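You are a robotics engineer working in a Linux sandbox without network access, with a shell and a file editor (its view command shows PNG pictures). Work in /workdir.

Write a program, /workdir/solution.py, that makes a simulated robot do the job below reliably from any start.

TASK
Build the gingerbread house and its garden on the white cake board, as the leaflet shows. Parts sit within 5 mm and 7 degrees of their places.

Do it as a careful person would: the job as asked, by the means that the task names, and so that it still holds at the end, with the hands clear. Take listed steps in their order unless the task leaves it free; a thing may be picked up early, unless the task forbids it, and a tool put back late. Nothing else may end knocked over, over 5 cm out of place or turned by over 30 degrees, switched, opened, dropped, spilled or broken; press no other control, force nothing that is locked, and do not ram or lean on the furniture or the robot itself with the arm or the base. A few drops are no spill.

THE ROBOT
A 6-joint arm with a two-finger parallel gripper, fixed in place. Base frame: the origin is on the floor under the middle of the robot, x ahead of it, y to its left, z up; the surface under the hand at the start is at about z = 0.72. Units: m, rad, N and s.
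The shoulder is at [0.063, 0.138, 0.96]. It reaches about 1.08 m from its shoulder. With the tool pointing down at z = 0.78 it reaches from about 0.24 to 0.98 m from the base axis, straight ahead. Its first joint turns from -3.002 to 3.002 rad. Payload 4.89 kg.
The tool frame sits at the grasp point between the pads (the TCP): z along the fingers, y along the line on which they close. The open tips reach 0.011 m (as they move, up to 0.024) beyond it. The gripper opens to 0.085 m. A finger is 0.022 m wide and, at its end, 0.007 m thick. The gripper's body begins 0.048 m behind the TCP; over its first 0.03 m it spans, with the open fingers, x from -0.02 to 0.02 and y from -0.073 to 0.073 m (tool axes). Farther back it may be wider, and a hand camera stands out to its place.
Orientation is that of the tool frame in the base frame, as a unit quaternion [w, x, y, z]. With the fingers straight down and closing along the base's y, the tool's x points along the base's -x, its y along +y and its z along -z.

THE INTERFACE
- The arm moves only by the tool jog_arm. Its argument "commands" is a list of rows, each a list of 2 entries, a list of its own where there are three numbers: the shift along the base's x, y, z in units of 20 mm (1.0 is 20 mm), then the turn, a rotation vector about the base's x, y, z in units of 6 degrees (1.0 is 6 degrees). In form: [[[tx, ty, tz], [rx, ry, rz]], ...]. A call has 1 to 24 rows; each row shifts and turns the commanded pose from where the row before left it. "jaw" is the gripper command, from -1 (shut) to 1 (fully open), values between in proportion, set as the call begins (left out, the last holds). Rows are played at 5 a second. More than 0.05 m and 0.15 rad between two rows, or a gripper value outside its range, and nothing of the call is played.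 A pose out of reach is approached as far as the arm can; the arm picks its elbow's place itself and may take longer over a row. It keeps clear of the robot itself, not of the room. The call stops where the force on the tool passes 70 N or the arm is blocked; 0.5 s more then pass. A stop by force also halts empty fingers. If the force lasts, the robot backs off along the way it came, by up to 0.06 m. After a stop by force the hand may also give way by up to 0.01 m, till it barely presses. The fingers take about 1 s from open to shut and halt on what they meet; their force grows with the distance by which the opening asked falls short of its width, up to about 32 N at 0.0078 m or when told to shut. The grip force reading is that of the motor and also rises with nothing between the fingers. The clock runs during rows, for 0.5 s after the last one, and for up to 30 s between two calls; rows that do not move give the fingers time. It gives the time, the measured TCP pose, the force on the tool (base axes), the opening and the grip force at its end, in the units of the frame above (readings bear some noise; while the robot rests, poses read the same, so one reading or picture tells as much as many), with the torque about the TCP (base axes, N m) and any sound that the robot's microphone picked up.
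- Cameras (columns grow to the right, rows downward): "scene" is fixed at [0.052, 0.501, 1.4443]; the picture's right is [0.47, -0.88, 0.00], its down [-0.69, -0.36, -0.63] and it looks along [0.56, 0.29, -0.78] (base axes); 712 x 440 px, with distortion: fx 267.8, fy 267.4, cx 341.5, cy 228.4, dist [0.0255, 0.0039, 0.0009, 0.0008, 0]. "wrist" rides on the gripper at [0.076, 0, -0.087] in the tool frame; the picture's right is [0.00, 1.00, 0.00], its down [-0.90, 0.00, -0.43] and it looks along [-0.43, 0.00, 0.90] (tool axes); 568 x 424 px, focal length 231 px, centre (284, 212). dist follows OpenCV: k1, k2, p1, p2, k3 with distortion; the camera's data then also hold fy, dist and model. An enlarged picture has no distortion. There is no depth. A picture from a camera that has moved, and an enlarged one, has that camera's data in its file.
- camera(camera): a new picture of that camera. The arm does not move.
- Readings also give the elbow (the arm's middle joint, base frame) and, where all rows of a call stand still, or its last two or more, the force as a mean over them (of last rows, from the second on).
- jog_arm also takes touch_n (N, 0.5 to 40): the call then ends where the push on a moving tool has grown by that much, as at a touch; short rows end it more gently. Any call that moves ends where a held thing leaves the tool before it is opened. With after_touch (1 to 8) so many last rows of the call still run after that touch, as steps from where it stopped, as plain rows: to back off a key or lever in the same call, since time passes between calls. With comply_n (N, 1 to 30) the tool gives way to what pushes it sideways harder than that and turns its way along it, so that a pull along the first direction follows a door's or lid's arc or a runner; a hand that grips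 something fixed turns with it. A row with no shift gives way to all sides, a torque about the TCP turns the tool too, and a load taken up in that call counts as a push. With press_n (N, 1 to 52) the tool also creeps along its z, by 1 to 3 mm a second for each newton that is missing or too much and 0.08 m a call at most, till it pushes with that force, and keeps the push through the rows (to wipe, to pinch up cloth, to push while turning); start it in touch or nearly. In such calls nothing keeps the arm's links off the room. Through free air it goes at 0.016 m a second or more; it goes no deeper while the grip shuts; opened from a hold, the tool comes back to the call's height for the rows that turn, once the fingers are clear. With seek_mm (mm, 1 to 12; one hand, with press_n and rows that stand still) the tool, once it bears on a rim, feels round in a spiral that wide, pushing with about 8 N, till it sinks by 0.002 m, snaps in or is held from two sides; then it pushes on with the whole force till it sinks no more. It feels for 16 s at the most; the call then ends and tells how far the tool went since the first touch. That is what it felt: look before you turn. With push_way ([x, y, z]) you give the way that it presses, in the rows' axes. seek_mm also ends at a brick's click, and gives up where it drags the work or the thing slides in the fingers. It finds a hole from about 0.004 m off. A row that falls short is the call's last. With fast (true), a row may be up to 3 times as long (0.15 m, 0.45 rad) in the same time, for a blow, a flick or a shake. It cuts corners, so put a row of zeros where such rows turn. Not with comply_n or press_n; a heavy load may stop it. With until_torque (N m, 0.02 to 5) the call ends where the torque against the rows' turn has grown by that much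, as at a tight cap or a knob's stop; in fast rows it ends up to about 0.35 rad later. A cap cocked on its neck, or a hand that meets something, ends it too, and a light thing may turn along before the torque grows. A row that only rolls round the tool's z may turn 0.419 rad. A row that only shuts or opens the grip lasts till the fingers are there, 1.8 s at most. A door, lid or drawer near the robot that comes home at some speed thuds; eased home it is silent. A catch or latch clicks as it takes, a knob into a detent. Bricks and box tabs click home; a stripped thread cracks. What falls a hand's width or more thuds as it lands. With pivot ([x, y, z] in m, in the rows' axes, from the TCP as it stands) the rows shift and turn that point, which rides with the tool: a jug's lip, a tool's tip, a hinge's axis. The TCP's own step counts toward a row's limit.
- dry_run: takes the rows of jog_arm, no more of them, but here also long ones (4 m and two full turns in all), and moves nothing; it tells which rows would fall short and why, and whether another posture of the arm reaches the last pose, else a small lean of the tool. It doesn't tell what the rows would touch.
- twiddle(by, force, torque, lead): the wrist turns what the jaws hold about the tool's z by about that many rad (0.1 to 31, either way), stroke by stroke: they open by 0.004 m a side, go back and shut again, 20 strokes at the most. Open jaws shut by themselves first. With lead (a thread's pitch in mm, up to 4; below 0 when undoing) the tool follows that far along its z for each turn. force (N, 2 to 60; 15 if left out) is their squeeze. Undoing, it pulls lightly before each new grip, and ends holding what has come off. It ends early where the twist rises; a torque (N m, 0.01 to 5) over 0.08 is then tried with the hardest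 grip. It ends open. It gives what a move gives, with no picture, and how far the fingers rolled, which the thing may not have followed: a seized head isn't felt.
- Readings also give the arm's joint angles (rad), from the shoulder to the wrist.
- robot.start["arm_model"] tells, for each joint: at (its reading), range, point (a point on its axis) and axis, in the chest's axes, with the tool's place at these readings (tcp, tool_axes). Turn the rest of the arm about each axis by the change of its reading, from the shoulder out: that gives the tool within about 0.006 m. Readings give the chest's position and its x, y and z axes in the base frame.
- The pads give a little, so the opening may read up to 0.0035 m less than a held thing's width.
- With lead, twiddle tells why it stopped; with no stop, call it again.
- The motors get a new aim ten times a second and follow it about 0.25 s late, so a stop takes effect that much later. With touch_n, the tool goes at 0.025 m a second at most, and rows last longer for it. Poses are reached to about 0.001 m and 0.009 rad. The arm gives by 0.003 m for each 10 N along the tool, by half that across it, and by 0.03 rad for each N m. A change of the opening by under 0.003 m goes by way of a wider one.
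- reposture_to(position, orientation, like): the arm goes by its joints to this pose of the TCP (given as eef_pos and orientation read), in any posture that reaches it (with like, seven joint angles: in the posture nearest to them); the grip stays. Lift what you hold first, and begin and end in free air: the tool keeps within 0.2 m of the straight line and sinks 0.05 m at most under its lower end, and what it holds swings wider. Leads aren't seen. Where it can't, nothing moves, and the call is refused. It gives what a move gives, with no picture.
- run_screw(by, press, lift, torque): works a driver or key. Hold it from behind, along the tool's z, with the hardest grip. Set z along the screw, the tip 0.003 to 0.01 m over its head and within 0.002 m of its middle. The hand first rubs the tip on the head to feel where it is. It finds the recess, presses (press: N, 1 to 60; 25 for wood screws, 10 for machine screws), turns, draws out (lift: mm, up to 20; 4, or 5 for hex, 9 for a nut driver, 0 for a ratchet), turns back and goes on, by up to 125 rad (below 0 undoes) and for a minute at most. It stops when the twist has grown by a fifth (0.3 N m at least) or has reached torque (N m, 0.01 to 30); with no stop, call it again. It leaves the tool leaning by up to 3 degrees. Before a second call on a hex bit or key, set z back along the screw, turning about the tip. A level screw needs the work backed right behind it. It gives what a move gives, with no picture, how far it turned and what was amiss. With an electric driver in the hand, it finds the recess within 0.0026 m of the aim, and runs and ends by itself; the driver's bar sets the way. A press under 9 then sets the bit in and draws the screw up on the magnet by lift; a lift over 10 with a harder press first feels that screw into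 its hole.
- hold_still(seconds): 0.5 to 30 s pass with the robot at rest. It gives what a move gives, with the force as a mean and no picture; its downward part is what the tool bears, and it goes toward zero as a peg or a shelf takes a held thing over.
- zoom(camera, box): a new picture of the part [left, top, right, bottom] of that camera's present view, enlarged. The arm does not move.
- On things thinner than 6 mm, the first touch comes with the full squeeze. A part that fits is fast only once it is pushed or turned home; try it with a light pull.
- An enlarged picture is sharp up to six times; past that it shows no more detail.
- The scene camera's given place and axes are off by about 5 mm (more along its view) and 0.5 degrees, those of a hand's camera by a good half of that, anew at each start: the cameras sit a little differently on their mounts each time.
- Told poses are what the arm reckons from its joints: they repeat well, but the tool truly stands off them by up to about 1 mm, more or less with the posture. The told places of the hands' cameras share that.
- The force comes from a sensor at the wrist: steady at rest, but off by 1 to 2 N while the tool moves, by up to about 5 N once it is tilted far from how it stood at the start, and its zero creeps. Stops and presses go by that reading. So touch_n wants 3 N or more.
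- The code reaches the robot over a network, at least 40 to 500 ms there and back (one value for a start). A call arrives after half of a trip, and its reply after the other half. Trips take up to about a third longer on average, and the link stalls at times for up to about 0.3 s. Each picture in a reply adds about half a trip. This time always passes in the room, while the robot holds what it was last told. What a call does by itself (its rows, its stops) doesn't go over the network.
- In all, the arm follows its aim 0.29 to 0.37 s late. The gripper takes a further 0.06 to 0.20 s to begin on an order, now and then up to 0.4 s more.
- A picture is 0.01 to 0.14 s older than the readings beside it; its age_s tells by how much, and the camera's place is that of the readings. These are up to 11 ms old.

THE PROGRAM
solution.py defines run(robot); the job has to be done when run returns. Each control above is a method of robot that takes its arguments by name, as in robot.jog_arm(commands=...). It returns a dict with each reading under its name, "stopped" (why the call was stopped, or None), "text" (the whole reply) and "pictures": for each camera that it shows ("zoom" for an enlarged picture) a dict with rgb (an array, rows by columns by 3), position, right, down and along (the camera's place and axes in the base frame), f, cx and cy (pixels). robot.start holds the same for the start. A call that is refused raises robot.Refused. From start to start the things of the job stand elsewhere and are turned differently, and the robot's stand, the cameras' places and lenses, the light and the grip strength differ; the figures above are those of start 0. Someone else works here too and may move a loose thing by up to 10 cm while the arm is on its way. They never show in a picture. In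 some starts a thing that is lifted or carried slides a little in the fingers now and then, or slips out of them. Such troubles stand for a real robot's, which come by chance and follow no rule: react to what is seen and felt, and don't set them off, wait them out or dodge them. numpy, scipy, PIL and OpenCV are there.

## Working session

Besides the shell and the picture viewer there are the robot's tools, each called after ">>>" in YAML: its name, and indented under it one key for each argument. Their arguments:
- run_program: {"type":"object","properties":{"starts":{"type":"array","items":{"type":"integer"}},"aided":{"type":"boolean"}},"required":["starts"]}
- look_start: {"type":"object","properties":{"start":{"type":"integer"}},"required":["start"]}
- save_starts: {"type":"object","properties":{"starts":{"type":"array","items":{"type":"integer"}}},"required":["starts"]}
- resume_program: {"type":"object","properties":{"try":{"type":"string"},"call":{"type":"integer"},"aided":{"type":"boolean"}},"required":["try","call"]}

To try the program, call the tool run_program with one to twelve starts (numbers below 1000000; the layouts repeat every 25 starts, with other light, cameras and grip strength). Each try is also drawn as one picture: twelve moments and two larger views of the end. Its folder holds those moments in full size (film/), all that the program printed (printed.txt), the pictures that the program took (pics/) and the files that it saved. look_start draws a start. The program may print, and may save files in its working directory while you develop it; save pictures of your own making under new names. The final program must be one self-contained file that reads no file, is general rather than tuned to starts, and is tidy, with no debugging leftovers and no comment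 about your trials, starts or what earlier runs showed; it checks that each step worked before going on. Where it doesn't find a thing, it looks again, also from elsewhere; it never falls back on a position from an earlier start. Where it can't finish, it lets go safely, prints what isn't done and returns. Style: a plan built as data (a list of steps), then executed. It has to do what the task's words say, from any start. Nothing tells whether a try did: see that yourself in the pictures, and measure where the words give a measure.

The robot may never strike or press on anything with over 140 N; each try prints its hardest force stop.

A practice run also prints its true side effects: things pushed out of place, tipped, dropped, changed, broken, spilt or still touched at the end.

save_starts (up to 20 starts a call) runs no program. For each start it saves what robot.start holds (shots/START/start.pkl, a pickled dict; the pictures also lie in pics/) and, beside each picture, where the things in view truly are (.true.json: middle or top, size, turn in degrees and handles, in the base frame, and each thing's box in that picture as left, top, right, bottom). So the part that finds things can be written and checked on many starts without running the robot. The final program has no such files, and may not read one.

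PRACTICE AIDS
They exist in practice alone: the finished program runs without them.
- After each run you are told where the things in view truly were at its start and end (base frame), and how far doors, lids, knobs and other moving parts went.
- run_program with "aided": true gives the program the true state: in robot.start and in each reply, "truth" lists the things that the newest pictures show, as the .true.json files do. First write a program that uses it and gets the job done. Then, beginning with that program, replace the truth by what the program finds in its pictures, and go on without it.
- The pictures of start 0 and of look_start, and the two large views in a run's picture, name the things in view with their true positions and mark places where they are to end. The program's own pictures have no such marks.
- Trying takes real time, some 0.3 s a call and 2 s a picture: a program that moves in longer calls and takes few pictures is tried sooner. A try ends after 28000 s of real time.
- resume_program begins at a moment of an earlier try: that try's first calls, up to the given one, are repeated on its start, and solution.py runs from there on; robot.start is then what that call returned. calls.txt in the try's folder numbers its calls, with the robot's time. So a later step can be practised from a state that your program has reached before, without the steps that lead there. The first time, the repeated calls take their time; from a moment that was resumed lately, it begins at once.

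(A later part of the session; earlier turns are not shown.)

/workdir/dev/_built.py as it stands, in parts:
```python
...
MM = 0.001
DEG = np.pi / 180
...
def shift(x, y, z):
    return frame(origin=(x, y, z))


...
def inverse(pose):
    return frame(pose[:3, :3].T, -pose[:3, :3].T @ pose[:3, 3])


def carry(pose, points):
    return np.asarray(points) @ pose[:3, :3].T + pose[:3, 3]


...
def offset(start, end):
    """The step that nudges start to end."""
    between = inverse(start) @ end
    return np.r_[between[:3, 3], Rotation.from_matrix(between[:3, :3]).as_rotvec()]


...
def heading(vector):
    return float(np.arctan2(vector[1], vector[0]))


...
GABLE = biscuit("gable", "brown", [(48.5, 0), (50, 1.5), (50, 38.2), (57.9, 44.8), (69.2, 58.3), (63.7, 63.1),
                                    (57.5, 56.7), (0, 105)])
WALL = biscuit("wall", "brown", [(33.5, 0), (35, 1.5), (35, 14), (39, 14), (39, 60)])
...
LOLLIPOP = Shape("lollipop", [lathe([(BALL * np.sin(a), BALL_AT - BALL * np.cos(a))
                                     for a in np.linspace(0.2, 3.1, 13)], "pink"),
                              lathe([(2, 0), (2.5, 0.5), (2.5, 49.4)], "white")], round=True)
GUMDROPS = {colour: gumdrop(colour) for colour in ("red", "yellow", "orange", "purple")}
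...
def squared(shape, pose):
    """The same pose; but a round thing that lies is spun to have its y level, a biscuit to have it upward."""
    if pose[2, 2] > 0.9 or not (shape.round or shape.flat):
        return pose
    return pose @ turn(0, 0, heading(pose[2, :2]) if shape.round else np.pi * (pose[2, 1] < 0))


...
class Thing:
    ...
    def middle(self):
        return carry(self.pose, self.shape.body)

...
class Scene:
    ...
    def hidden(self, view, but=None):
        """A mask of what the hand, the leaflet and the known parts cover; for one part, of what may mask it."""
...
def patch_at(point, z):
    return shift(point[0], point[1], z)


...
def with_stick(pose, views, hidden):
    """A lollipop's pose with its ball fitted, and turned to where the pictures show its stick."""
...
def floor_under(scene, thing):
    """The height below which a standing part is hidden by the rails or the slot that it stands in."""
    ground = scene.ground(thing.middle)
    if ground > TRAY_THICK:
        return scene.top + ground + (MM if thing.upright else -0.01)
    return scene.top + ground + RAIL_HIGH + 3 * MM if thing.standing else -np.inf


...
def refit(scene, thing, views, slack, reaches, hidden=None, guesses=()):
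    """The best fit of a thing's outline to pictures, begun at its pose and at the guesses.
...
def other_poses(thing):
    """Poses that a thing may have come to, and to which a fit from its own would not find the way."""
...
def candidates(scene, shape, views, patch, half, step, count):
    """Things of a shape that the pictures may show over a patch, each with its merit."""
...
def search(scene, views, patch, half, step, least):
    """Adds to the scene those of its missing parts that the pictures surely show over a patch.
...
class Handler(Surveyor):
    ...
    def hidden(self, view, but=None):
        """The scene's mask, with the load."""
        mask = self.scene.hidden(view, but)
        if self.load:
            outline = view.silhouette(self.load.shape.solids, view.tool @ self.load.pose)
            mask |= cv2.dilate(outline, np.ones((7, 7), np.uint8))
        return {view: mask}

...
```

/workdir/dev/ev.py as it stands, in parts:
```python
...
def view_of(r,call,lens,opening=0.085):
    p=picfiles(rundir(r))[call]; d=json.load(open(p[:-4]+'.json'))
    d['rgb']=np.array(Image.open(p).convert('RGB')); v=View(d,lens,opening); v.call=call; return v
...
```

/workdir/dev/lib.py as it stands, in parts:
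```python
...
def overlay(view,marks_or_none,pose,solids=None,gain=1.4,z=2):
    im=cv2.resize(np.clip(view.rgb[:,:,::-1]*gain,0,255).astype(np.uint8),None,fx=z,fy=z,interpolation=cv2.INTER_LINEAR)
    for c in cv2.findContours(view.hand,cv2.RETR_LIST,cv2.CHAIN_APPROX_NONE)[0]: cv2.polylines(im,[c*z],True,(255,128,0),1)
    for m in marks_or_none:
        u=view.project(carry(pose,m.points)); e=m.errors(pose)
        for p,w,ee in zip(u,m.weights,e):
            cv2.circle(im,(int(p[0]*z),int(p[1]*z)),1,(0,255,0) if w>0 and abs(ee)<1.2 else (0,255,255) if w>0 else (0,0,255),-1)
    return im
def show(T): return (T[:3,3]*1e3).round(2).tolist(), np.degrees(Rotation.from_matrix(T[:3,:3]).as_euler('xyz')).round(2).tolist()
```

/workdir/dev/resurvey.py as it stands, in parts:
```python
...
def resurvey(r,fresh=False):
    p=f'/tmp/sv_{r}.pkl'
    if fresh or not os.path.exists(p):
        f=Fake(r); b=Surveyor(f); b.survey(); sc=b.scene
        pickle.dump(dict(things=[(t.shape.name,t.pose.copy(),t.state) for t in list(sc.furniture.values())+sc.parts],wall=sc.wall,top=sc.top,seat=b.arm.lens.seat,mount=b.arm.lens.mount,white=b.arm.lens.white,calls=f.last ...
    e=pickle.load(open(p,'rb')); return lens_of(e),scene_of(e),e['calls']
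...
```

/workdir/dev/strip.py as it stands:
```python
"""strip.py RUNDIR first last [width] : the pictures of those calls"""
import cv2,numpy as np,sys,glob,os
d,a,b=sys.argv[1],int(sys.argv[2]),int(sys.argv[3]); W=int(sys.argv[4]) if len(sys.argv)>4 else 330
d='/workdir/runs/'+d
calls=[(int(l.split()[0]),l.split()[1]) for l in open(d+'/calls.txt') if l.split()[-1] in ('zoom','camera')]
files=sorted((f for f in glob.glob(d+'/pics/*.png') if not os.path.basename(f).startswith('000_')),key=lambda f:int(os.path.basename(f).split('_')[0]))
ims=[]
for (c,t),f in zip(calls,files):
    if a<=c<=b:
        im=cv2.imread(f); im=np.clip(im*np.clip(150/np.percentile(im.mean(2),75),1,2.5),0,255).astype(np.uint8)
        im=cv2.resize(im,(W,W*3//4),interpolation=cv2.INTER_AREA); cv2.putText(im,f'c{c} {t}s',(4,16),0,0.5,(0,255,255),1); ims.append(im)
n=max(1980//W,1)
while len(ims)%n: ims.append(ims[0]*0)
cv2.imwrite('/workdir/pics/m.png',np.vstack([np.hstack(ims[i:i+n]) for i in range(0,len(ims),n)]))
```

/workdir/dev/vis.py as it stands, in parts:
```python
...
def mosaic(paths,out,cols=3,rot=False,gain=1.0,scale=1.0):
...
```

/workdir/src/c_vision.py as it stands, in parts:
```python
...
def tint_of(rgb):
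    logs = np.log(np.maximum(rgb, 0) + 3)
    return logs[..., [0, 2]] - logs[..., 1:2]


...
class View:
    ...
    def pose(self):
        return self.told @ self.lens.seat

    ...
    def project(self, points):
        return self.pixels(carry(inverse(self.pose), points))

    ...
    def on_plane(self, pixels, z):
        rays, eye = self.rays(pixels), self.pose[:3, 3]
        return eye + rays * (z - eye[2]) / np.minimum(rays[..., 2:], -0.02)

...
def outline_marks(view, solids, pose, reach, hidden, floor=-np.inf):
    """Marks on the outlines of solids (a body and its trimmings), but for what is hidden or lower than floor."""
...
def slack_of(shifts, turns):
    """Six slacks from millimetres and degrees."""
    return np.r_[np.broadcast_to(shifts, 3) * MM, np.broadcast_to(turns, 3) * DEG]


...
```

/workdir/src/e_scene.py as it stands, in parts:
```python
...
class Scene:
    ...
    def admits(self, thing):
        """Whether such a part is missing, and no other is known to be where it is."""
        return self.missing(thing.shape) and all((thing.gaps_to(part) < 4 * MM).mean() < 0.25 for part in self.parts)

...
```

```bash
cd /workdir/dev && cat > t735.py <<'E'
from resurvey import *
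r='037_start735'; lens,sc,_=resurvey(r)
for t in list(sc.parts):
    if t.shape is GABLE or (t.shape is WALL and t.middle[0]>0.2): sc.parts.remove(t)
w=next(t for t in sc.parts if t.shape is WALL)
true=np.array([0.168,0.594,0.759])
def rel(p): return (carry(inverse(w0),carry(p,WALL.middle))*1e3-carry(inverse(w0),true)*1e3).round(1), np.degrees(offset(w0,p)[3:]).round(1)
w0=w.pose.copy(); print('survey',rel(w0)); ims=[]
for a,b in ((192,196),(202,206),(222,226)):
    v=view_of(r,a,lens); f=refit(sc,w,[v],slack_of((4,4,1),(0.7,0.7,5)),(5,3,1.5,0.6),guesses=other_poses(w))
    print(a,'merit %.2f'%f.merit,f.count,f.sought,rel(f.pose)); w.pose=squared(WALL,f.pose); print('  squared',rel(w.pose))
    ims.append(overlay(v,outline_marks(v,WALL.solids,f.pose,2.5,sc.hidden(v,w),floor_under(sc,w)),f.pose,gain=1,z=1))
    v=view_of(r,b,lens,0.017); f=refit(sc,w,[v],slack_of((1.5,2,0.4),(2,0.2,2)),(4,3,1.5,0.6))
    print(b,'merit %.2f share %.2f'%(f.merit,f.share),f.count,f.sought,rel(f.pose))
    ims.append(overlay(v,outline_marks(v,WALL.solids,f.pose,2.5,sc.hidden(v,w),floor_under(sc,w)),f.pose,gain=1,z=1))
    for dy in (-4,4):
        t=Thing(WALL,w.pose@shift(0,dy*MM,0)); sc.parts.remove(w); sc.parts.append(t)
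        g=refit(sc,t,[v],slack_of((1.5,2,0.4),(2,0.2,2)),(4,3,1.5,0.6)); print('     dy',dy,'merit %.2f share %.2f'%(g.merit,g.share),g.count,g.sought,rel(g.pose)); sc.parts.remove(t); sc.parts.append(w)
    if f.merit>0.25 or f.share>0.5: w.pose=f.pose
vis.mosaic(ims,'/workdir/pics/m.png',2,True,scale=1)
E
export PYTHONPATH=.:$PYTHONPATH; python3 t735.py; grep -n "def squared" -A16 ../src/*.py | cut -d: -f2- | cut -c1-150
```

```text
survey (array([ 2.4, -4.6, -0.5]), array([0., 0., 0.]))
192 merit 0.73 68 88 (array([ 0.8, -4.3, -0.4]), array([-0.1, -0. , -0. ]))
  squared (array([ 0.8, -4.3, -0.4]), array([-0.1, -0. , -0. ]))
196 merit 0.27 share 0.39 60 155 (array([ 0.9, -4.8, -0.4]), array([ 0.1, -0. , -0.4]))
     dy -4 merit 0.04 share 0.17 24 141 (array([ 0.8, -7.6, -0.4]), array([-0.3, -0. , -3.9]))
     dy 4 merit 0.74 share 0.77 82 106 (array([ 0.5,  0. , -0.5]), array([-0.7, -0. ,  0.1]))
202 merit 0.72 67 88 (array([ 0.6, -4.1, -0.3]), array([ 0. , -0.1, -0.1]))
  squared (array([ 0.6, -4.1, -0.3]), array([ 0. , -0.1, -0.1]))
206 merit 0.31 share 0.43 46 106 (array([ 0.8, -4.8, -0.3]), array([ 0.3, -0.1, -0.2]))
     dy -4 merit 0.07 share 0.21 32 153 (array([ 0.4, -7.2, -0.3]), array([-0. , -0.1, -3.3]))
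     dy 4 merit 0.71 share 0.75 79 106 (array([ 0.6,  0.1, -0.3]), array([-0.3, -0.1, -0.1]))
222 merit 0.69 66 90 (array([ 0.3, -4.2, -0.2]), array([ 0.2, -0.1, -0. ]))
  squared (array([ 0.3, -4.2, -0.2]), array([ 0.2, -0.1, -0. ]))
226 merit 0.26 share 0.48 74 155 (array([ 0.5, -4.9, -0.2]), array([ 0.2, -0.1,  0.1]))
     dy -4 merit 0.10 share 0.29 31 106 (array([ 0.4, -7.5, -0.2]), array([-2. , -0.1, -2.5]))
     dy 4 merit 0.75 share 0.78 83 106 (array([ 0.5,  0.4, -0.2]), array([ 0.4, -0.1, -0.1]))
107:def squared(shape, pose):
../src/b_parts.py-108-    """The same pose; but a round thing that lies is spun to have its y level, a biscuit to have it upward."""

../src/b_parts.py-110-        return pose
2]) if shape.round else np.pi * (pose[2, 1] < 0))
../src/b_parts.py-112-
../src/b_parts.py-113-

../src/b_parts.py-115-    """The turns that leave a shape as it was."""
../src/b_parts.py-116-    return [turn(0, 0, angle) for angle in np.arange(0, 360, 15 if shape.round else 180) * DEG]
--
74:    def squared_to(self, goal):
../src/j_job.py-75-        """The goal as spun to suit the load, if the hand has room there."""
../src/j_job.py-76-        goal = nearest_spin(self.load.shape, goal, self.held.pose)

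../src/j_job.py-78-            raise Trouble("its part sat askew in the fingers")
../src/j_job.py-79-        return goal
../src/j_job.py-80-

../src/j_job.py-82-        """Sets the load down on the pink board."""
../src/j_job.py-83-        load = self.load
../src/j_job.py-84-        lift = Obstacles(self.scene).lift_to_clear(load.shape, goal)
../src/j_job.py-85-        self.travel(self.tool_for(moved(goal, (lift + HOVER) * UP)), load.room)
../src/j_job.py-86-        self.sight_load(goal, 0.05, "fresh")

../src/j_job.py-88-            raise Trouble("its part could not be set down on the way")
../src/j_job.py-89-        thing = self.release()
../src/j_job.py-90-        thing.pose = settled(thing.shape, thing.pose)
```

View /workdir/pics/m.png

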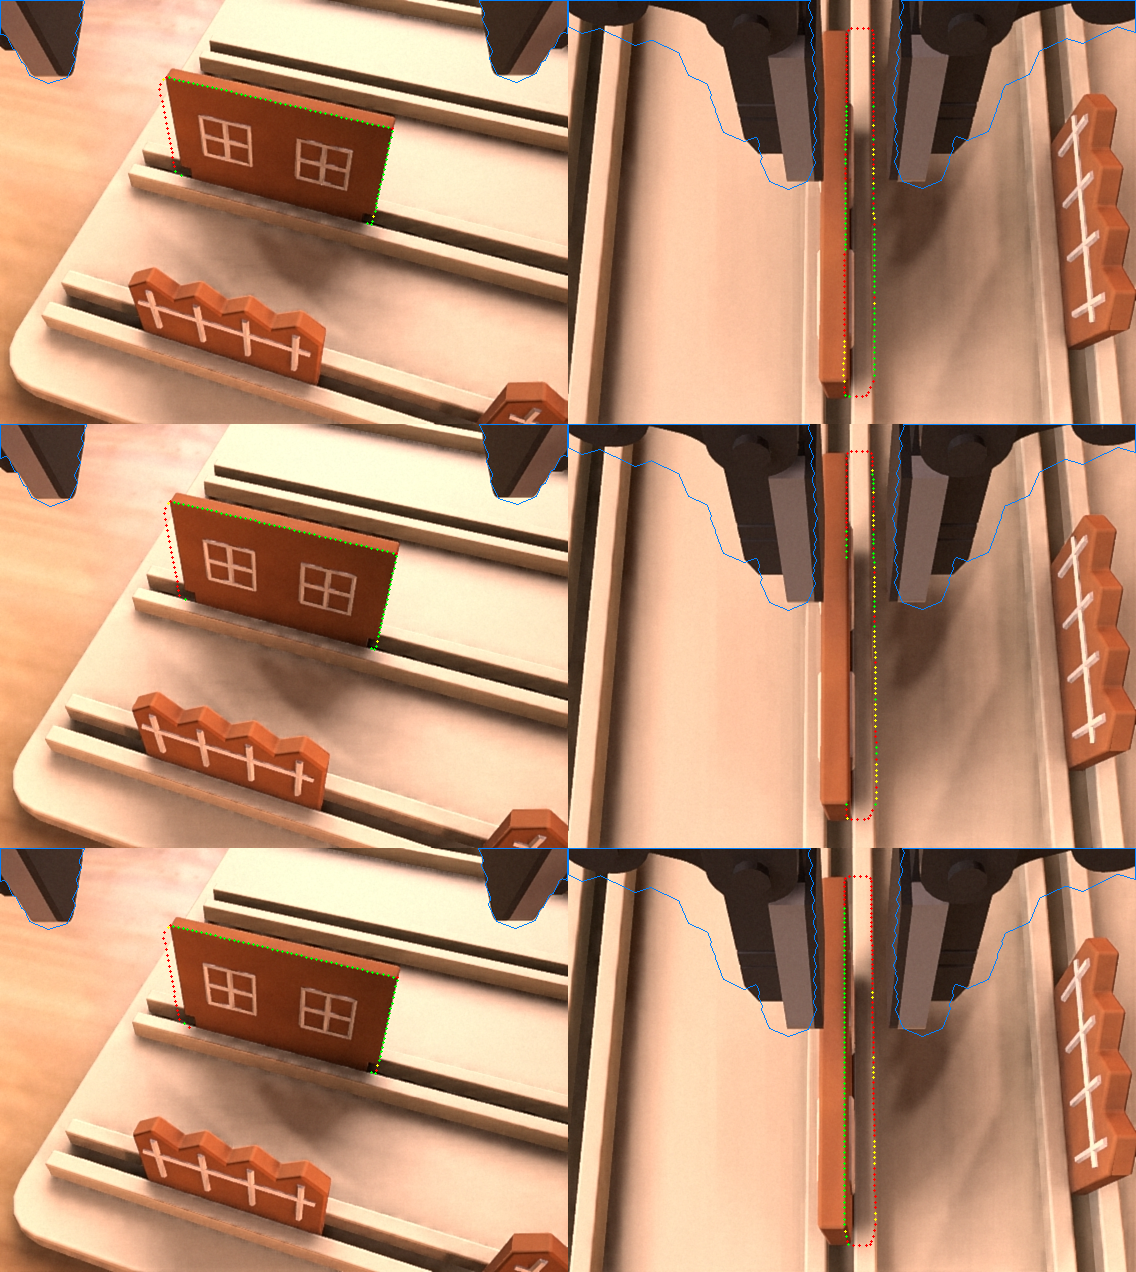

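```bash
cd /workdir/dev && export PYTHONPATH=.:$PYTHONPATH; (python3 resurvey.py 037_start728 | grep -E "survey|lolli|gum" & python3 resurvey.py 037_start744 | grep -E "survey|lolli|gum"; wait); cat > t728.py <<'E'
from resurvey import *
r='037_start728'; lens,sc,_=resurvey(r)
sc.parts=[t for t in sc.parts if t.shape.round]
w=min((t for t in sc.parts if t.shape is LOLLIPOP),key=lambda t:t.middle[0])
def rel(p): return (carry(p,LOLLIPOP.body)*1e3).round(1), round(heading(-p[:3,2])/DEG,1), round(np.arcsin(-p[2,2])/DEG,1)
print('survey',rel(w.pose)); ims=[]
def ov(v,p):
    im=overlay(v,outline_marks(v,LOLLIPOP.solids,p,2.5,sc.hidden(v,w)),p,gain=1.2,z=1); ims.append(im)
for a,b,c in ((234,236,240),(261,263,269)):
    vs=[view_of(r,a,lens),view_of(r,b,lens)]; f=refit(sc,w,vs,slack_of((4,4,1),5),(5,3,1.5,0.6),guesses=other_poses(w))
    print(a,'merit %.2f'%f.merit,f.count,f.sought,rel(f.pose)); w.pose=squared(LOLLIPOP,f.pose)
    for v in vs: ov(v,f.pose)
    p=with_stick(w.pose,vs,{v:sc.hidden(v,w) for v in vs}); print('   with_stick',rel(p))
    g=refit(sc,w,vs,slack_of((4,4,1),5),(5,3,1.5,0.6),guesses=[p]); print('   merit %.2f'%g.merit,g.count,g.sought,rel(g.pose))
    v=view_of(r,c,lens,0.035); f=refit(sc,w,[v],slack_of((1.5,2,0.4),(1,1,2)),(4,3,1.5,0.6))
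    print(c,'merit %.2f share %.2f'%(f.merit,f.share),f.count,f.sought,rel(f.pose)); ov(v,f.pose); w.pose=f.pose
vis.mosaic(ims,'/workdir/pics/m.png',3,True,scale=1)
E
python3 t728.py
```

```text
037_start728 survey ends at 32 missing [] white [-0.1  0.1]
    orange gumdrop [830.4 134.4 728.7] [  0.2  -0.3 -45.1]
    yellow gumdrop [704.6 164.5 737.5] [  0.3  -0.6 -45.1]
    lollipop [746.1 219.1 740.4] [52.5 30.  15.4]
    lollipop [851.5 456.5 729.2] [-97.   62.8 -67.9]
    red gumdrop [848.  207.6 727.7] [  8.   89.8 115.7]
    purple gumdrop [386.1 463.7 729.3] [  0.    0.1 -45. ]
037_start744 survey ends at 65 missing [] white [-0.13  0.1 ]
    yellow gumdrop [650.2 103.8 739.5] [  0.2  -0.2 -45.1]
    orange gumdrop [506.5   1.1 730.2] [  0.   -0.1 -45. ]
    lollipop [561.9  87.9 740.5] [-40.3 -63.3  27.3]
    red gumdrop [760.3 218.5 728.1] [  37.1  -90.  -170.9]
    lollipop [785.  169.  739.5] [ 49.5 -63.2 -34.3]
    purple gumdrop [770.9 -79.5 730.1] [  0.1   0.1 -44.8]
survey (array([746.1, 219.1, 740.4]), 126.4, np.float64(-31.8))
234 merit 0.60 117 188 (array([746.1, 218.5, 740.6]), 125.7, np.float64(-28.1))
   with_stick (array([746.2, 218.1, 740.3]), 135.0, np.float64(-8.0))
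   merit 0.84 187 217 (array([746.6, 218.6, 740.2]), 135.9, np.float64(-8.9))
240 merit 0.48 share 0.51 73 144 (array([746.3, 218.4, 740.7]), 128.2, np.float64(-28.1))
261 merit 0.56 110 188 (array([746.9, 218.2, 740.5]), 132.4, np.float64(-26.5))
   with_stick (array([747.4, 217.8, 740.1]), 144.0, np.float64(-8.0))
   merit 0.83 197 231 (array([747.5, 218.4, 739.8]), 145.1, np.float64(-8.9))
269 merit 0.45 share 0.48 70 146 (array([747. , 218. , 740.6]), 134.2, np.float64(-26.5))
```

View /workdir/pics/m.png

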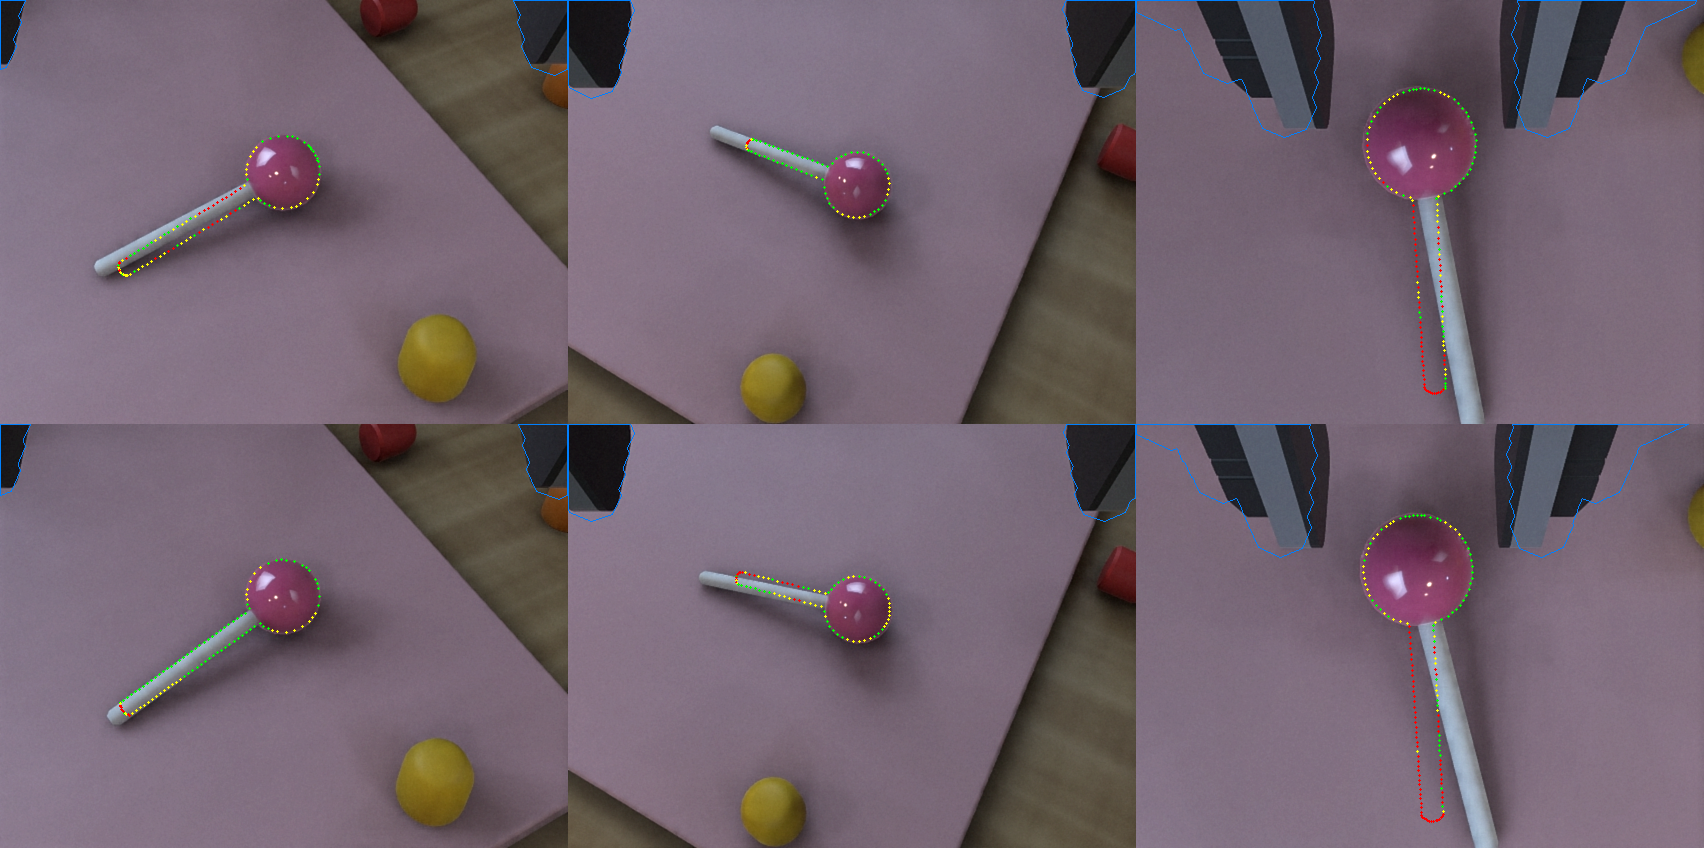

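```bash
cd /workdir/dev && export PYTHONPATH=.:$PYTHONPATH; python3 strip.py 037_start744 380 612 495; sed -n 395,562p ../runs/037_start744/calls.txt | awk '{d=$2-p; p=$2; printf "%s:%.1f%s ", $1,d,($4=="jog_arm"?"":"Z")} END{print ""}'; grep -n "LOLLIPOP" ../src/b_parts.py ../src/h_grasp.py
```

```text
395:912.9Z 396:4.0 397:0.3Z 398:1.9 399:1.7 400:2.6 401:1.3 402:1.6 403:1.7 404:1.9 405:1.7 406:2.7 407:1.2 408:1.7 409:1.8 410:1.9 411:1.7 412:1.8 413:3.0 414:1.1 415:1.7 416:1.7 417:1.8 418:3.0 419:1.2 420:1.6 421:1.8 422:1.9 423:3.1 424:1.3 425:1.6 426:1.7 427:1.8 428:1.8 429:1.8 430:3.4 431:1.6 432:1.2 433:1.9 434:1.9 435:1.8 436:3.4 437:1.5 438:1.2 439:1.8 440:3.4 441:1.4 442:1.2 443:1.8 444:2.8 445:1.2 446:1.6 447:1.8 448:1.8 449:2.9 450:1.2 451:1.7 452:1.7 453:3.0 454:1.2 455:1.6 456:1.8 457:1.9 458:1.8 459:1.7 460:3.5 461:1.4 462:1.2 463:1.6 464:1.8 465:1.8 466:1.8 467:1.8 468:3.4 469:1.4 470:1.2 471:1.8 472:2.9 473:1.2 474:1.6 475:1.8 476:1.7 477:1.8 478:1.8 479:3.3 480:1.2 481:1.6 482:1.7 483:3.4 484:1.4 485:1.2 486:1.5 487:1.8 488:1.8 489:3.4 490:1.6 491:1.2 492:1.8 493:1.9 494:1.7 495:1.8 496:1.9 497:2.6 498:1.2 499:1.5 500:3.2 501:1.2 502:1.6 503:1.8 504:1.7 505:3.3 506:1.2 507:1.6 508:1.7 509:1.8 510:1.8 511:1.8 512:3.4 513:1.7 514:1.2 515:1.9 516:1.7 517:1.8 518:1.9 519:1.8 520:3.1 521:1.2 522:1.6 523:1.7 524:1.8 525:3.1 526:1.2 527:1.6 528:1.7 529:1.8 530:1.8 531:1.9 532:3.3 533:1.5 534:1.2 535:1.6 536:1.8 537:1.9 538:1.8 539:3.4 540:1.4 541:1.2 542:1.6 543:3.4 544:1.5 545:1.1 546:1.7 547:1.8 548:0.3Z 549:5.5 550:1.8 551:1.8 552:3.4 553:1.8 554:1.1 555:1.6 556:1.2 557:1.6 558:2.4 559:3.5 560:2.0 561:0.4Z 562:3.4 
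../src/b_parts.py:77:LOLLIPOP = Shape("lollipop", [lathe([(BALL * np.sin(a), BALL_AT - BALL * np.cos(a))
../src/b_parts.py:81:KIT = {GABLE: 2, WALL: 2, ROOF: 2, CHIMNEY: 1, LOLLIPOP: 2, FOOT: 2, TIP: 2, FENCE: 2,
../src/b_parts.py:97:RESTS[LOLLIPOP] = [(turn(0, np.arccos((BALL - 2.5) / BALL_AT), 0), 2 * np.pi)]
../src/h_grasp.py:51:    LOLLIPOP: [Pinch(np.vstack([np.eye(3), -np.eye(3)]) * 2.5 + BALL_AT * UP, ALL_ROUND, 21.8, 19, 28.5, play=4)],
../src/h_grasp.py:174:                if self.shape is LOLLIPOP and goal[2, 2] > 0.9 and blind > 0.1:      # the ball would hide the stick
```

View /workdir/pics/m.png

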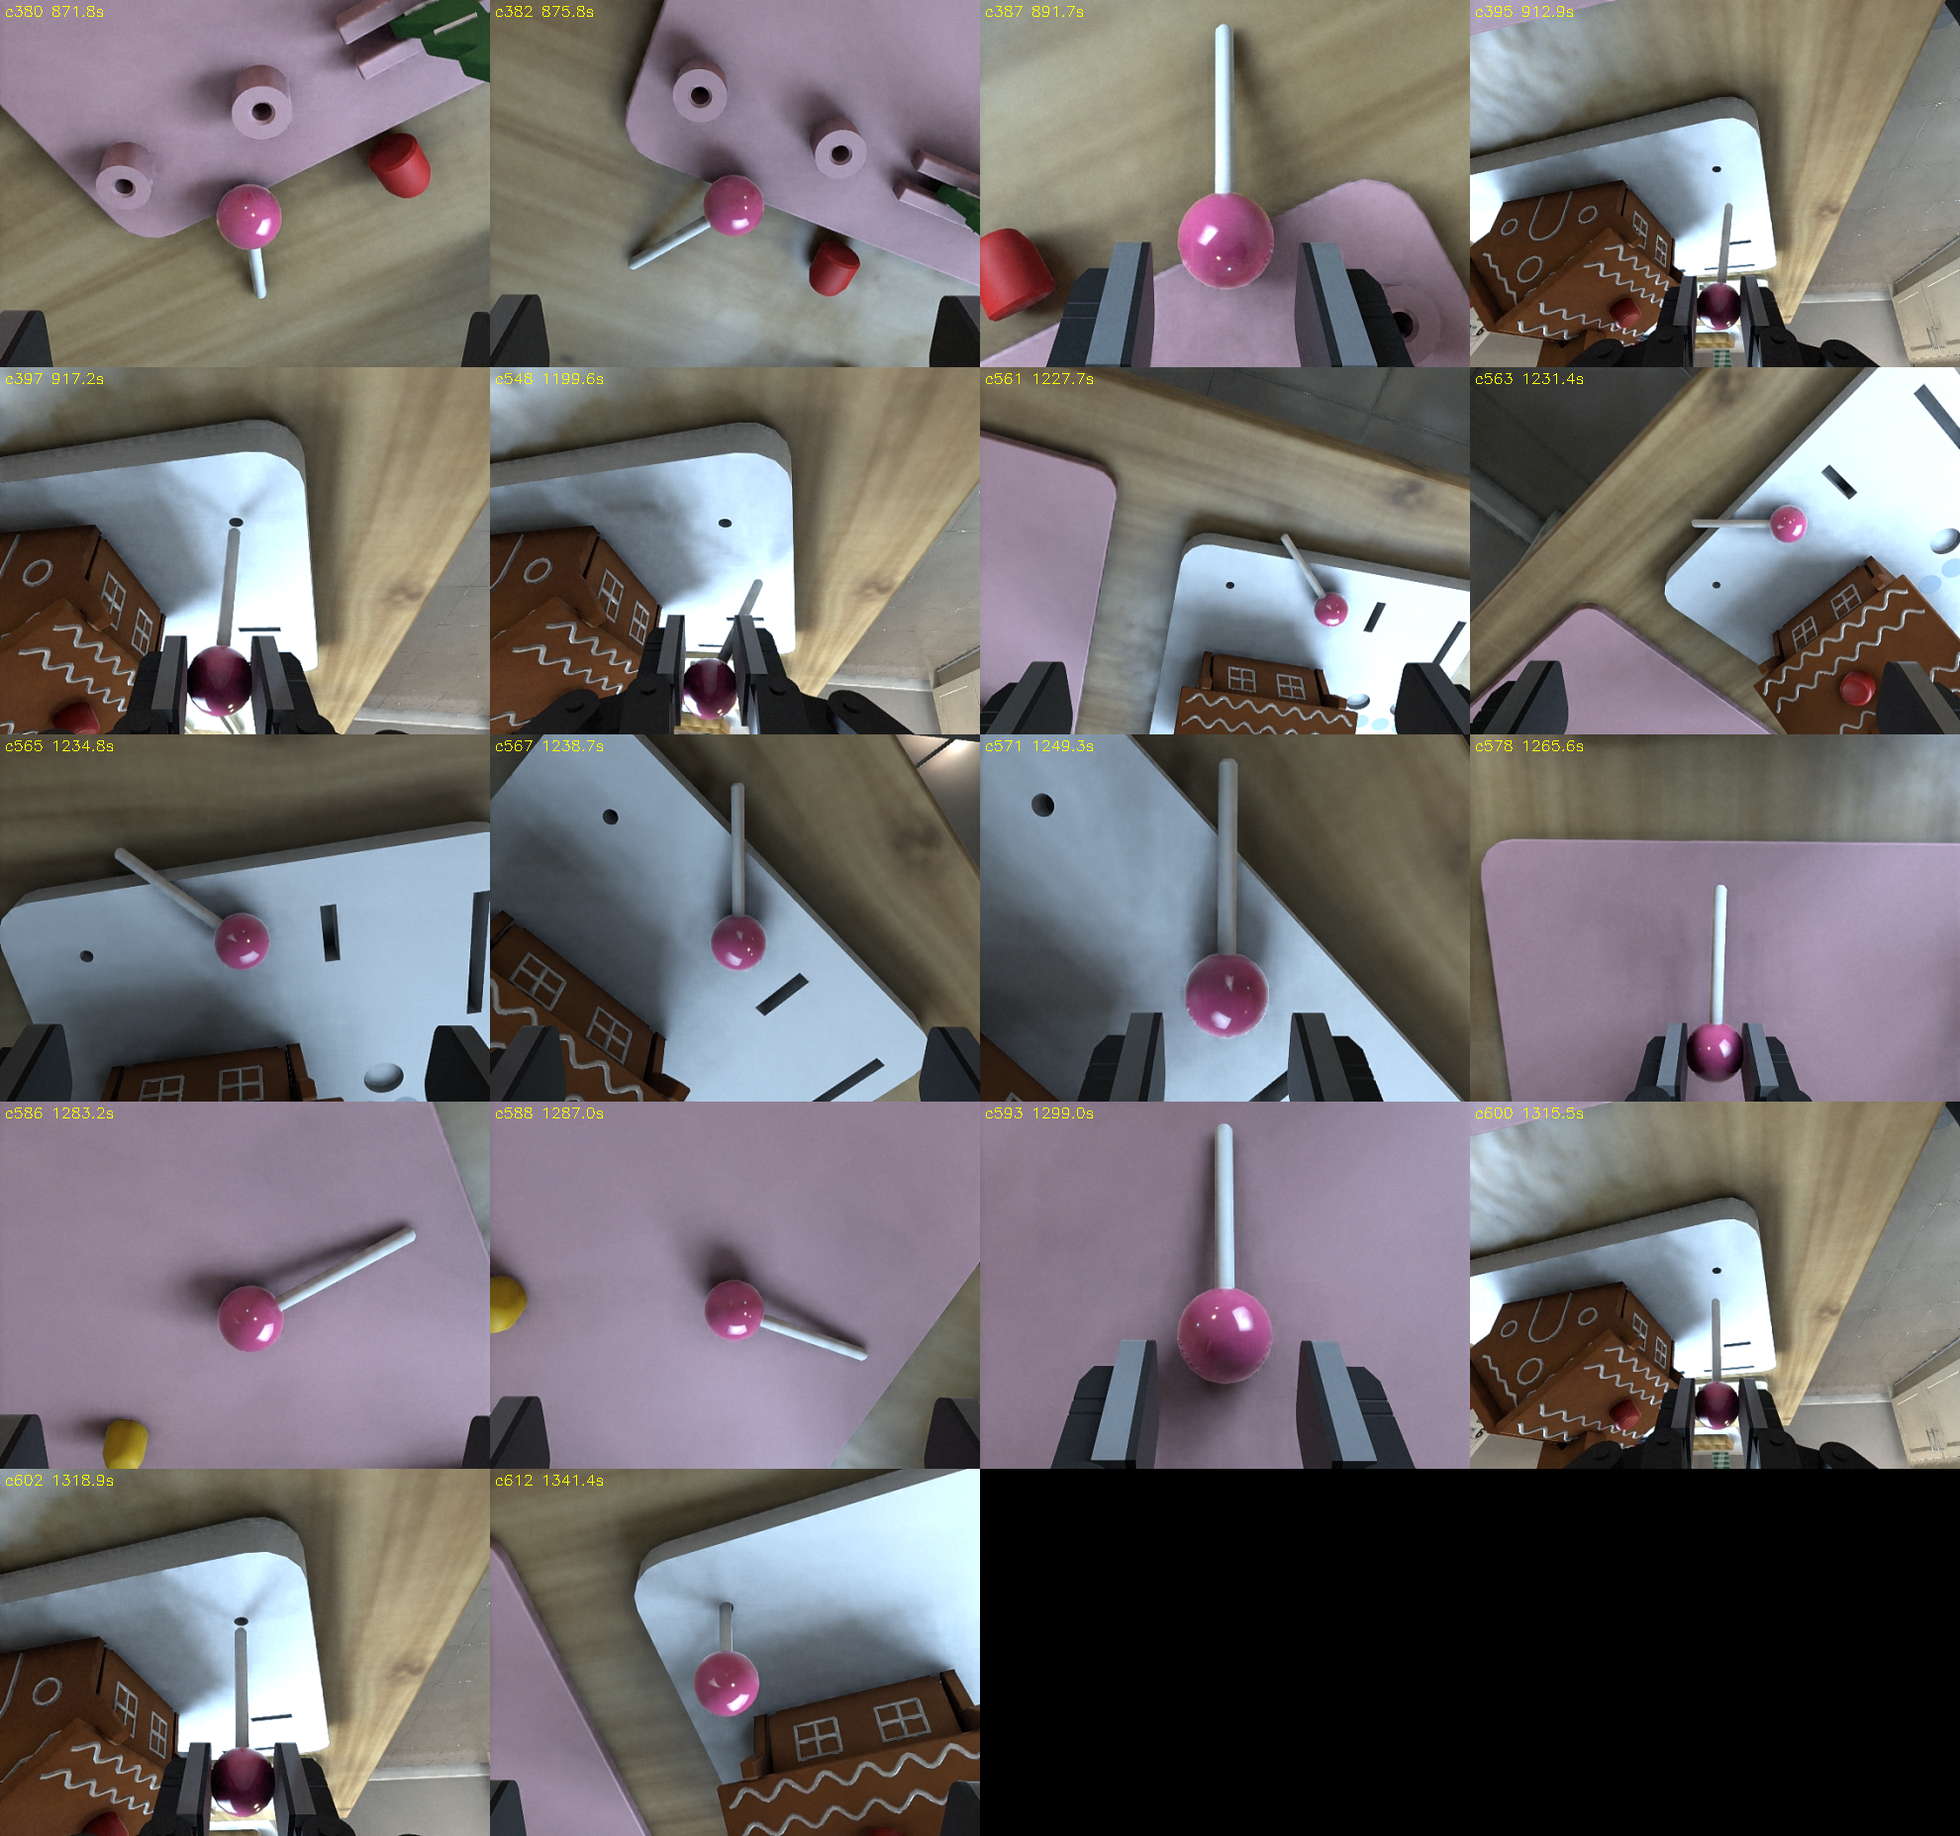

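```bash
cd /workdir && python3 - <<'E'
import glob,re,collections
C=collections.defaultdict(list)
for p in sorted(glob.glob('runs/03[1-5]_*/log.txt')+glob.glob('runs/02[89]_*/log.txt')):
    step=None; n=0; hs=[]
    for l in open(p):
        if l.startswith('STEP'): step=' '.join(l.split()[1:3]); step=re.sub(r' c\d+','',step); n=0; hs=[]; put=False
        if 'PUTBACK' in l: put=True
        m=re.search(r'lower c\d+ TOUCH at \[(.*?)\]',l)
        if m: hs.append(float(m.group(1).split(',')[2]))
        if 'FEEL' in l:
            k='lolli' if 'lolli' in step else 'gum' if 'gum' in step else 'tree' if 'tree' in step else step
            if not put: C[k].append((len(hs),'True' in l))
            if k=='lolli' and len(hs)>1: print(p.split('/')[1],l.strip(),hs)
            hs=[]
for k,v in C.items(): print(k,sorted(collections.Counter(v).items()))
E
```

```text
028_start600 FEEL True h 0.0 [11.6, 0.0]
028_start608 FEEL True h 0.2 [11.6, 0.2]
028_start617 FEEL True h -0.3 [13.0, -0.3]
028_start619 FEEL True h 0.0 [13.3, 12.9, 12.9, 0.0]
028_start622 FEEL False h 14.1 [13.0, 13.3, 12.9, 13.0, 12.5, 12.3, 12.5, 12.5, 12.0, 12.4, 12.3, 12.1, 12.0, 12.0]Traceback (most recent call last):
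  File "<stdin>", line 11, in <module>
TypeError: argument of type 'NoneType' is not iterable
```

```bash
cd /workdir && python3 - <<'E'
import glob,re,collections
C=collections.defaultdict(list)
for p in sorted(glob.glob('runs/03[0-5]_*/log.txt')+glob.glob('runs/02[89]_*/log.txt')):
    step=''; n=0; hs=[]; put=False
    for l in open(p):
        if l.startswith('STEP'): step=' '.join(l.split()[1:3]); step=re.sub(r' c\d+','',step); n=0; hs=[]; put=False
        if 'PUTBACK' in l: put=True
        m=re.search(r'lower c\d+ TOUCH at \[(.*?)\]',l)
        if m: hs.append(float(m.group(1).split(',')[2]))
        if 'FEEL' in l:
            k='lolli' if 'lolli' in step else 'gum' if 'gum' in step else 'tree' if 'tree' in step else step
            if not put: C[k].append((len(hs),'True' in l))
            if k=='lolli' and len(hs)>2: print(p.split('/')[1],l.strip(),hs)
            hs=[]
for k,v in C.items(): print(k,sorted(collections.Counter(v).items()))
E
```

```text
028_start619 FEEL True h 0.0 [13.3, 12.9, 12.9, 0.0]
028_start622 FEEL False h 14.1 [13.0, 13.3, 12.9, 13.0, 12.5, 12.3, 12.5, 12.5, 12.0, 12.4, 12.3, 12.1, 12.0, 12.0]
031_start628 FEEL False h 13.5 [11.6, 12.8, 12.8, 12.7, 12.6, 12.4, 12.2, 12.3, 12.0, 11.7, 11.4, 11.4, 11.2, 11.0]
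031_start630 FEEL False h -5.1 [10.1, 12.8, 12.5, 12.0, 12.0, 10.7, 9.9, 12.5, 11.8]
031_start644 FEEL True h 0.0 [13.6, 12.9, 13.0, 0.0]
032_start668 FEEL True h 0.1 [12.6, 13.0, 13.1, 0.1]
034_start687 FEEL True h -0.2 [13.1, 13.1, 12.9, -0.2]
034_start695 FEEL True h 0.1 [13.3, 12.9, 12.8, 13.0, 12.8, 12.8, 12.9, 0.1]
034_start696 FEEL True h -0.1 [12.8, 12.8, 12.8, -0.1]
left roof [((1, True), 42)]
right roof [((1, True), 42)]
chimney [((0, False), 8), ((0, True), 13), ((1, False), 1), ((1, True), 47)]
lolli [((1, True), 109), ((2, True), 10), ((4, True), 5), ((8, True), 1), ((9, False), 1), ((14, False), 2)]
tree [((1, True), 147), ((2, True), 12), ((3, True), 14), ((4, True), 5), ((5, True), 7), ((7, True), 1), ((8, True), 1), ((13, False), 2), ((14, False), 1)]
gum [((1, True), 170), ((2, True), 8)]
left wall [((0, True), 1), ((1, True), 1)]
```

```bash
cd /workdir/dev && export PYTHONPATH=.:$PYTHONPATH; python3 resurvey.py 037_start727 | grep -E "survey|lolli|gum"; cat > t727.py <<'E'
from resurvey import *
r='037_start727'; lens,sc,_=resurvey(r)
sh=GUMDROPS['orange']; ims=[]
for cs in ((34,36),(46,48),(50,52),(663,665)):
    vs=[view_of(r,c,lens) for c in cs]
    pt=vs[0].on_plane(vs[0].size/2,sc.top+0.02)
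    fs=sorted(candidates(sc,sh,vs,patch_at(pt,sc.top),(0.22,0.22),2.5*MM,4),key=lambda f:-f[0])
    print(cs,[(round(m,2),(t.middle*1e3).round().tolist(),round(t.pose[2,2],2),sc.admits(t)) for m,t in fs[:3]])
    if cs[0]==34: t0=fs[0][1]
    f=refit(sc,t0,vs,slack_of((4,4,1),5),(5,3,1.5,0.6),guesses=other_poses(t0)); print('    refit merit %.2f fill %.2f'%(f.merit,f.fill),f.count,f.sought,show(f.pose))
    for v in vs:
        p=v.project(t0.middle).astype(int); im=overlay(v,outline_marks(v,sh.solids,f.pose,2.5,sc.hidden(v)),f.pose,gain=1.5,z=4)
        im=np.pad(im,((200,200),(200,200),(0,0)))[4*p[1]:4*p[1]+400,4*p[0]:4*p[0]+400]; ims.append(im)
        print('    tint',(tint_of(v.rgb[p[1]-3:p[1]+4,p[0]-3:p[0]+4].mean((0,1)))-lens.white).round(2))
vis.mosaic(ims,'/workdir/pics/m.png',4,True,scale=1)
E
python3 t727.py; grep -n "def admits" -A22 ../src/e_scene.py
```

```text
037_start727 survey ends at 114 missing ['orange gumdrop'] white [-0.05  0.07]
    lollipop [686.3 382.4 731.4] [ 84.8 -20.9 -18.9]
    lollipop [530.  103.7 741.7] [-69.  -22.5  13. ]
    red gumdrop [369.3 297.6 729.2] [  0.1  -0.  -45.4]
    yellow gumdrop [394.3 216.2 728.6] [ -1.8 -89.6  15.2]
    purple gumdrop [449.1 147.9 729.7] [  0.   -0.1 -45.4]
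(34, 36) [(np.float64(0.32), [464.0, 285.0, 736.0], np.float64(0.0), True), (np.float64(0.17), [463.0, 286.0, 732.0], np.float64(1.0), True), (np.float64(0.01), [401.0, 216.0, 730.0], np.float64(1.0), False)]
    refit merit 0.64 fill 0.94 50 68 ([464.95, 284.66, 727.47], [-0.93, -0.51, 0.01])
    tint [ 0.7  -0.99]
    tint [ 0.73 -1.21]
(46, 48) [(np.float64(0.49), [464.0, 283.0, 739.0], np.float64(0.0), True), (np.float64(0.33), [465.0, 287.0, 730.0], np.float64(1.0), True), (np.float64(0.0), [395.0, 217.0, 730.0], np.float64(1.0), False)]
    refit merit 0.71 fill 0.82 56 61 ([465.07, 284.98, 727.06], [-0.57, -0.14, 0.05])
    tint [ 0.71 -0.85]
    tint [ 0.7  -1.06]
(50, 52) [(np.float64(0.47), [466.0, 286.0, 731.0], np.float64(1.0), True), (np.float64(0.36), [464.0, 283.0, 738.0], np.float64(-0.0), True), (np.float64(0.0), [451.0, 146.0, 729.0], np.float64(0.0), False)]
    refit merit 0.78 fill 0.97 55 64 ([465.37, 284.94, 727.0], [-0.25, 0.21, -0.04])
    tint [ 0.71 -1.05]
    tint [ 0.73 -1.14]
(663, 665) [(np.float64(0.37), [464.0, 288.0, 732.0], np.float64(1.0), True), (np.float64(0.33), [465.0, 289.0, 730.0], np.float64(0.0), True), (np.float64(0.0), [497.0, 248.0, 739.0], np.float64(0.0), False)]
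    refit merit 0.62 fill 0.82 68 85 ([464.45, 284.36, 728.24], [-0.24, 0.99, -0.21])
    tint [ 0.73 -1.08]
    tint [ 0.67 -0.94]
69:    def admits(self, thing):
70-        """Whether such a part is missing, and no other is known to be where it is."""
71-        return self.missing(thing.shape) and all((thing.gaps_to(part) < 4 * MM).mean() < 0.25 for part in self.parts)
72-
73-    def add(self, thing):
74-        """Notes a part; a smaller one that was thought to be there was only a piece of it."""
75-        self.parts = [part for part in self.parts
76-                      if part.state != "loose" or (part.gaps_to(thing) < 4 * MM).mean() < 0.5]
77-        self.parts.append(thing)
78-
79-    def move_board(self, pose):
80-        for part in self.parts:
81-            if part.state == "placed":
82-                part.pose = pose @ inverse(self.board) @ part.pose
83-        self.furniture[BOARD] = Thing(BOARD, pose)
84-
85-    def ground(self, points):
86-        """The height above the table of the surface under each point."""
87-        heights = np.zeros(np.shape(points)[:-1])
88-        for shape, thing in self.furniture.items():
89-            if shape is not LEAFLET:
90-                size = np.ptp(shape.solids[0].points, axis=0)
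91-                over = (abs(carry(inverse(thing.pose), points)[..., :2]) < size[:2] / 2).all(-1)
```

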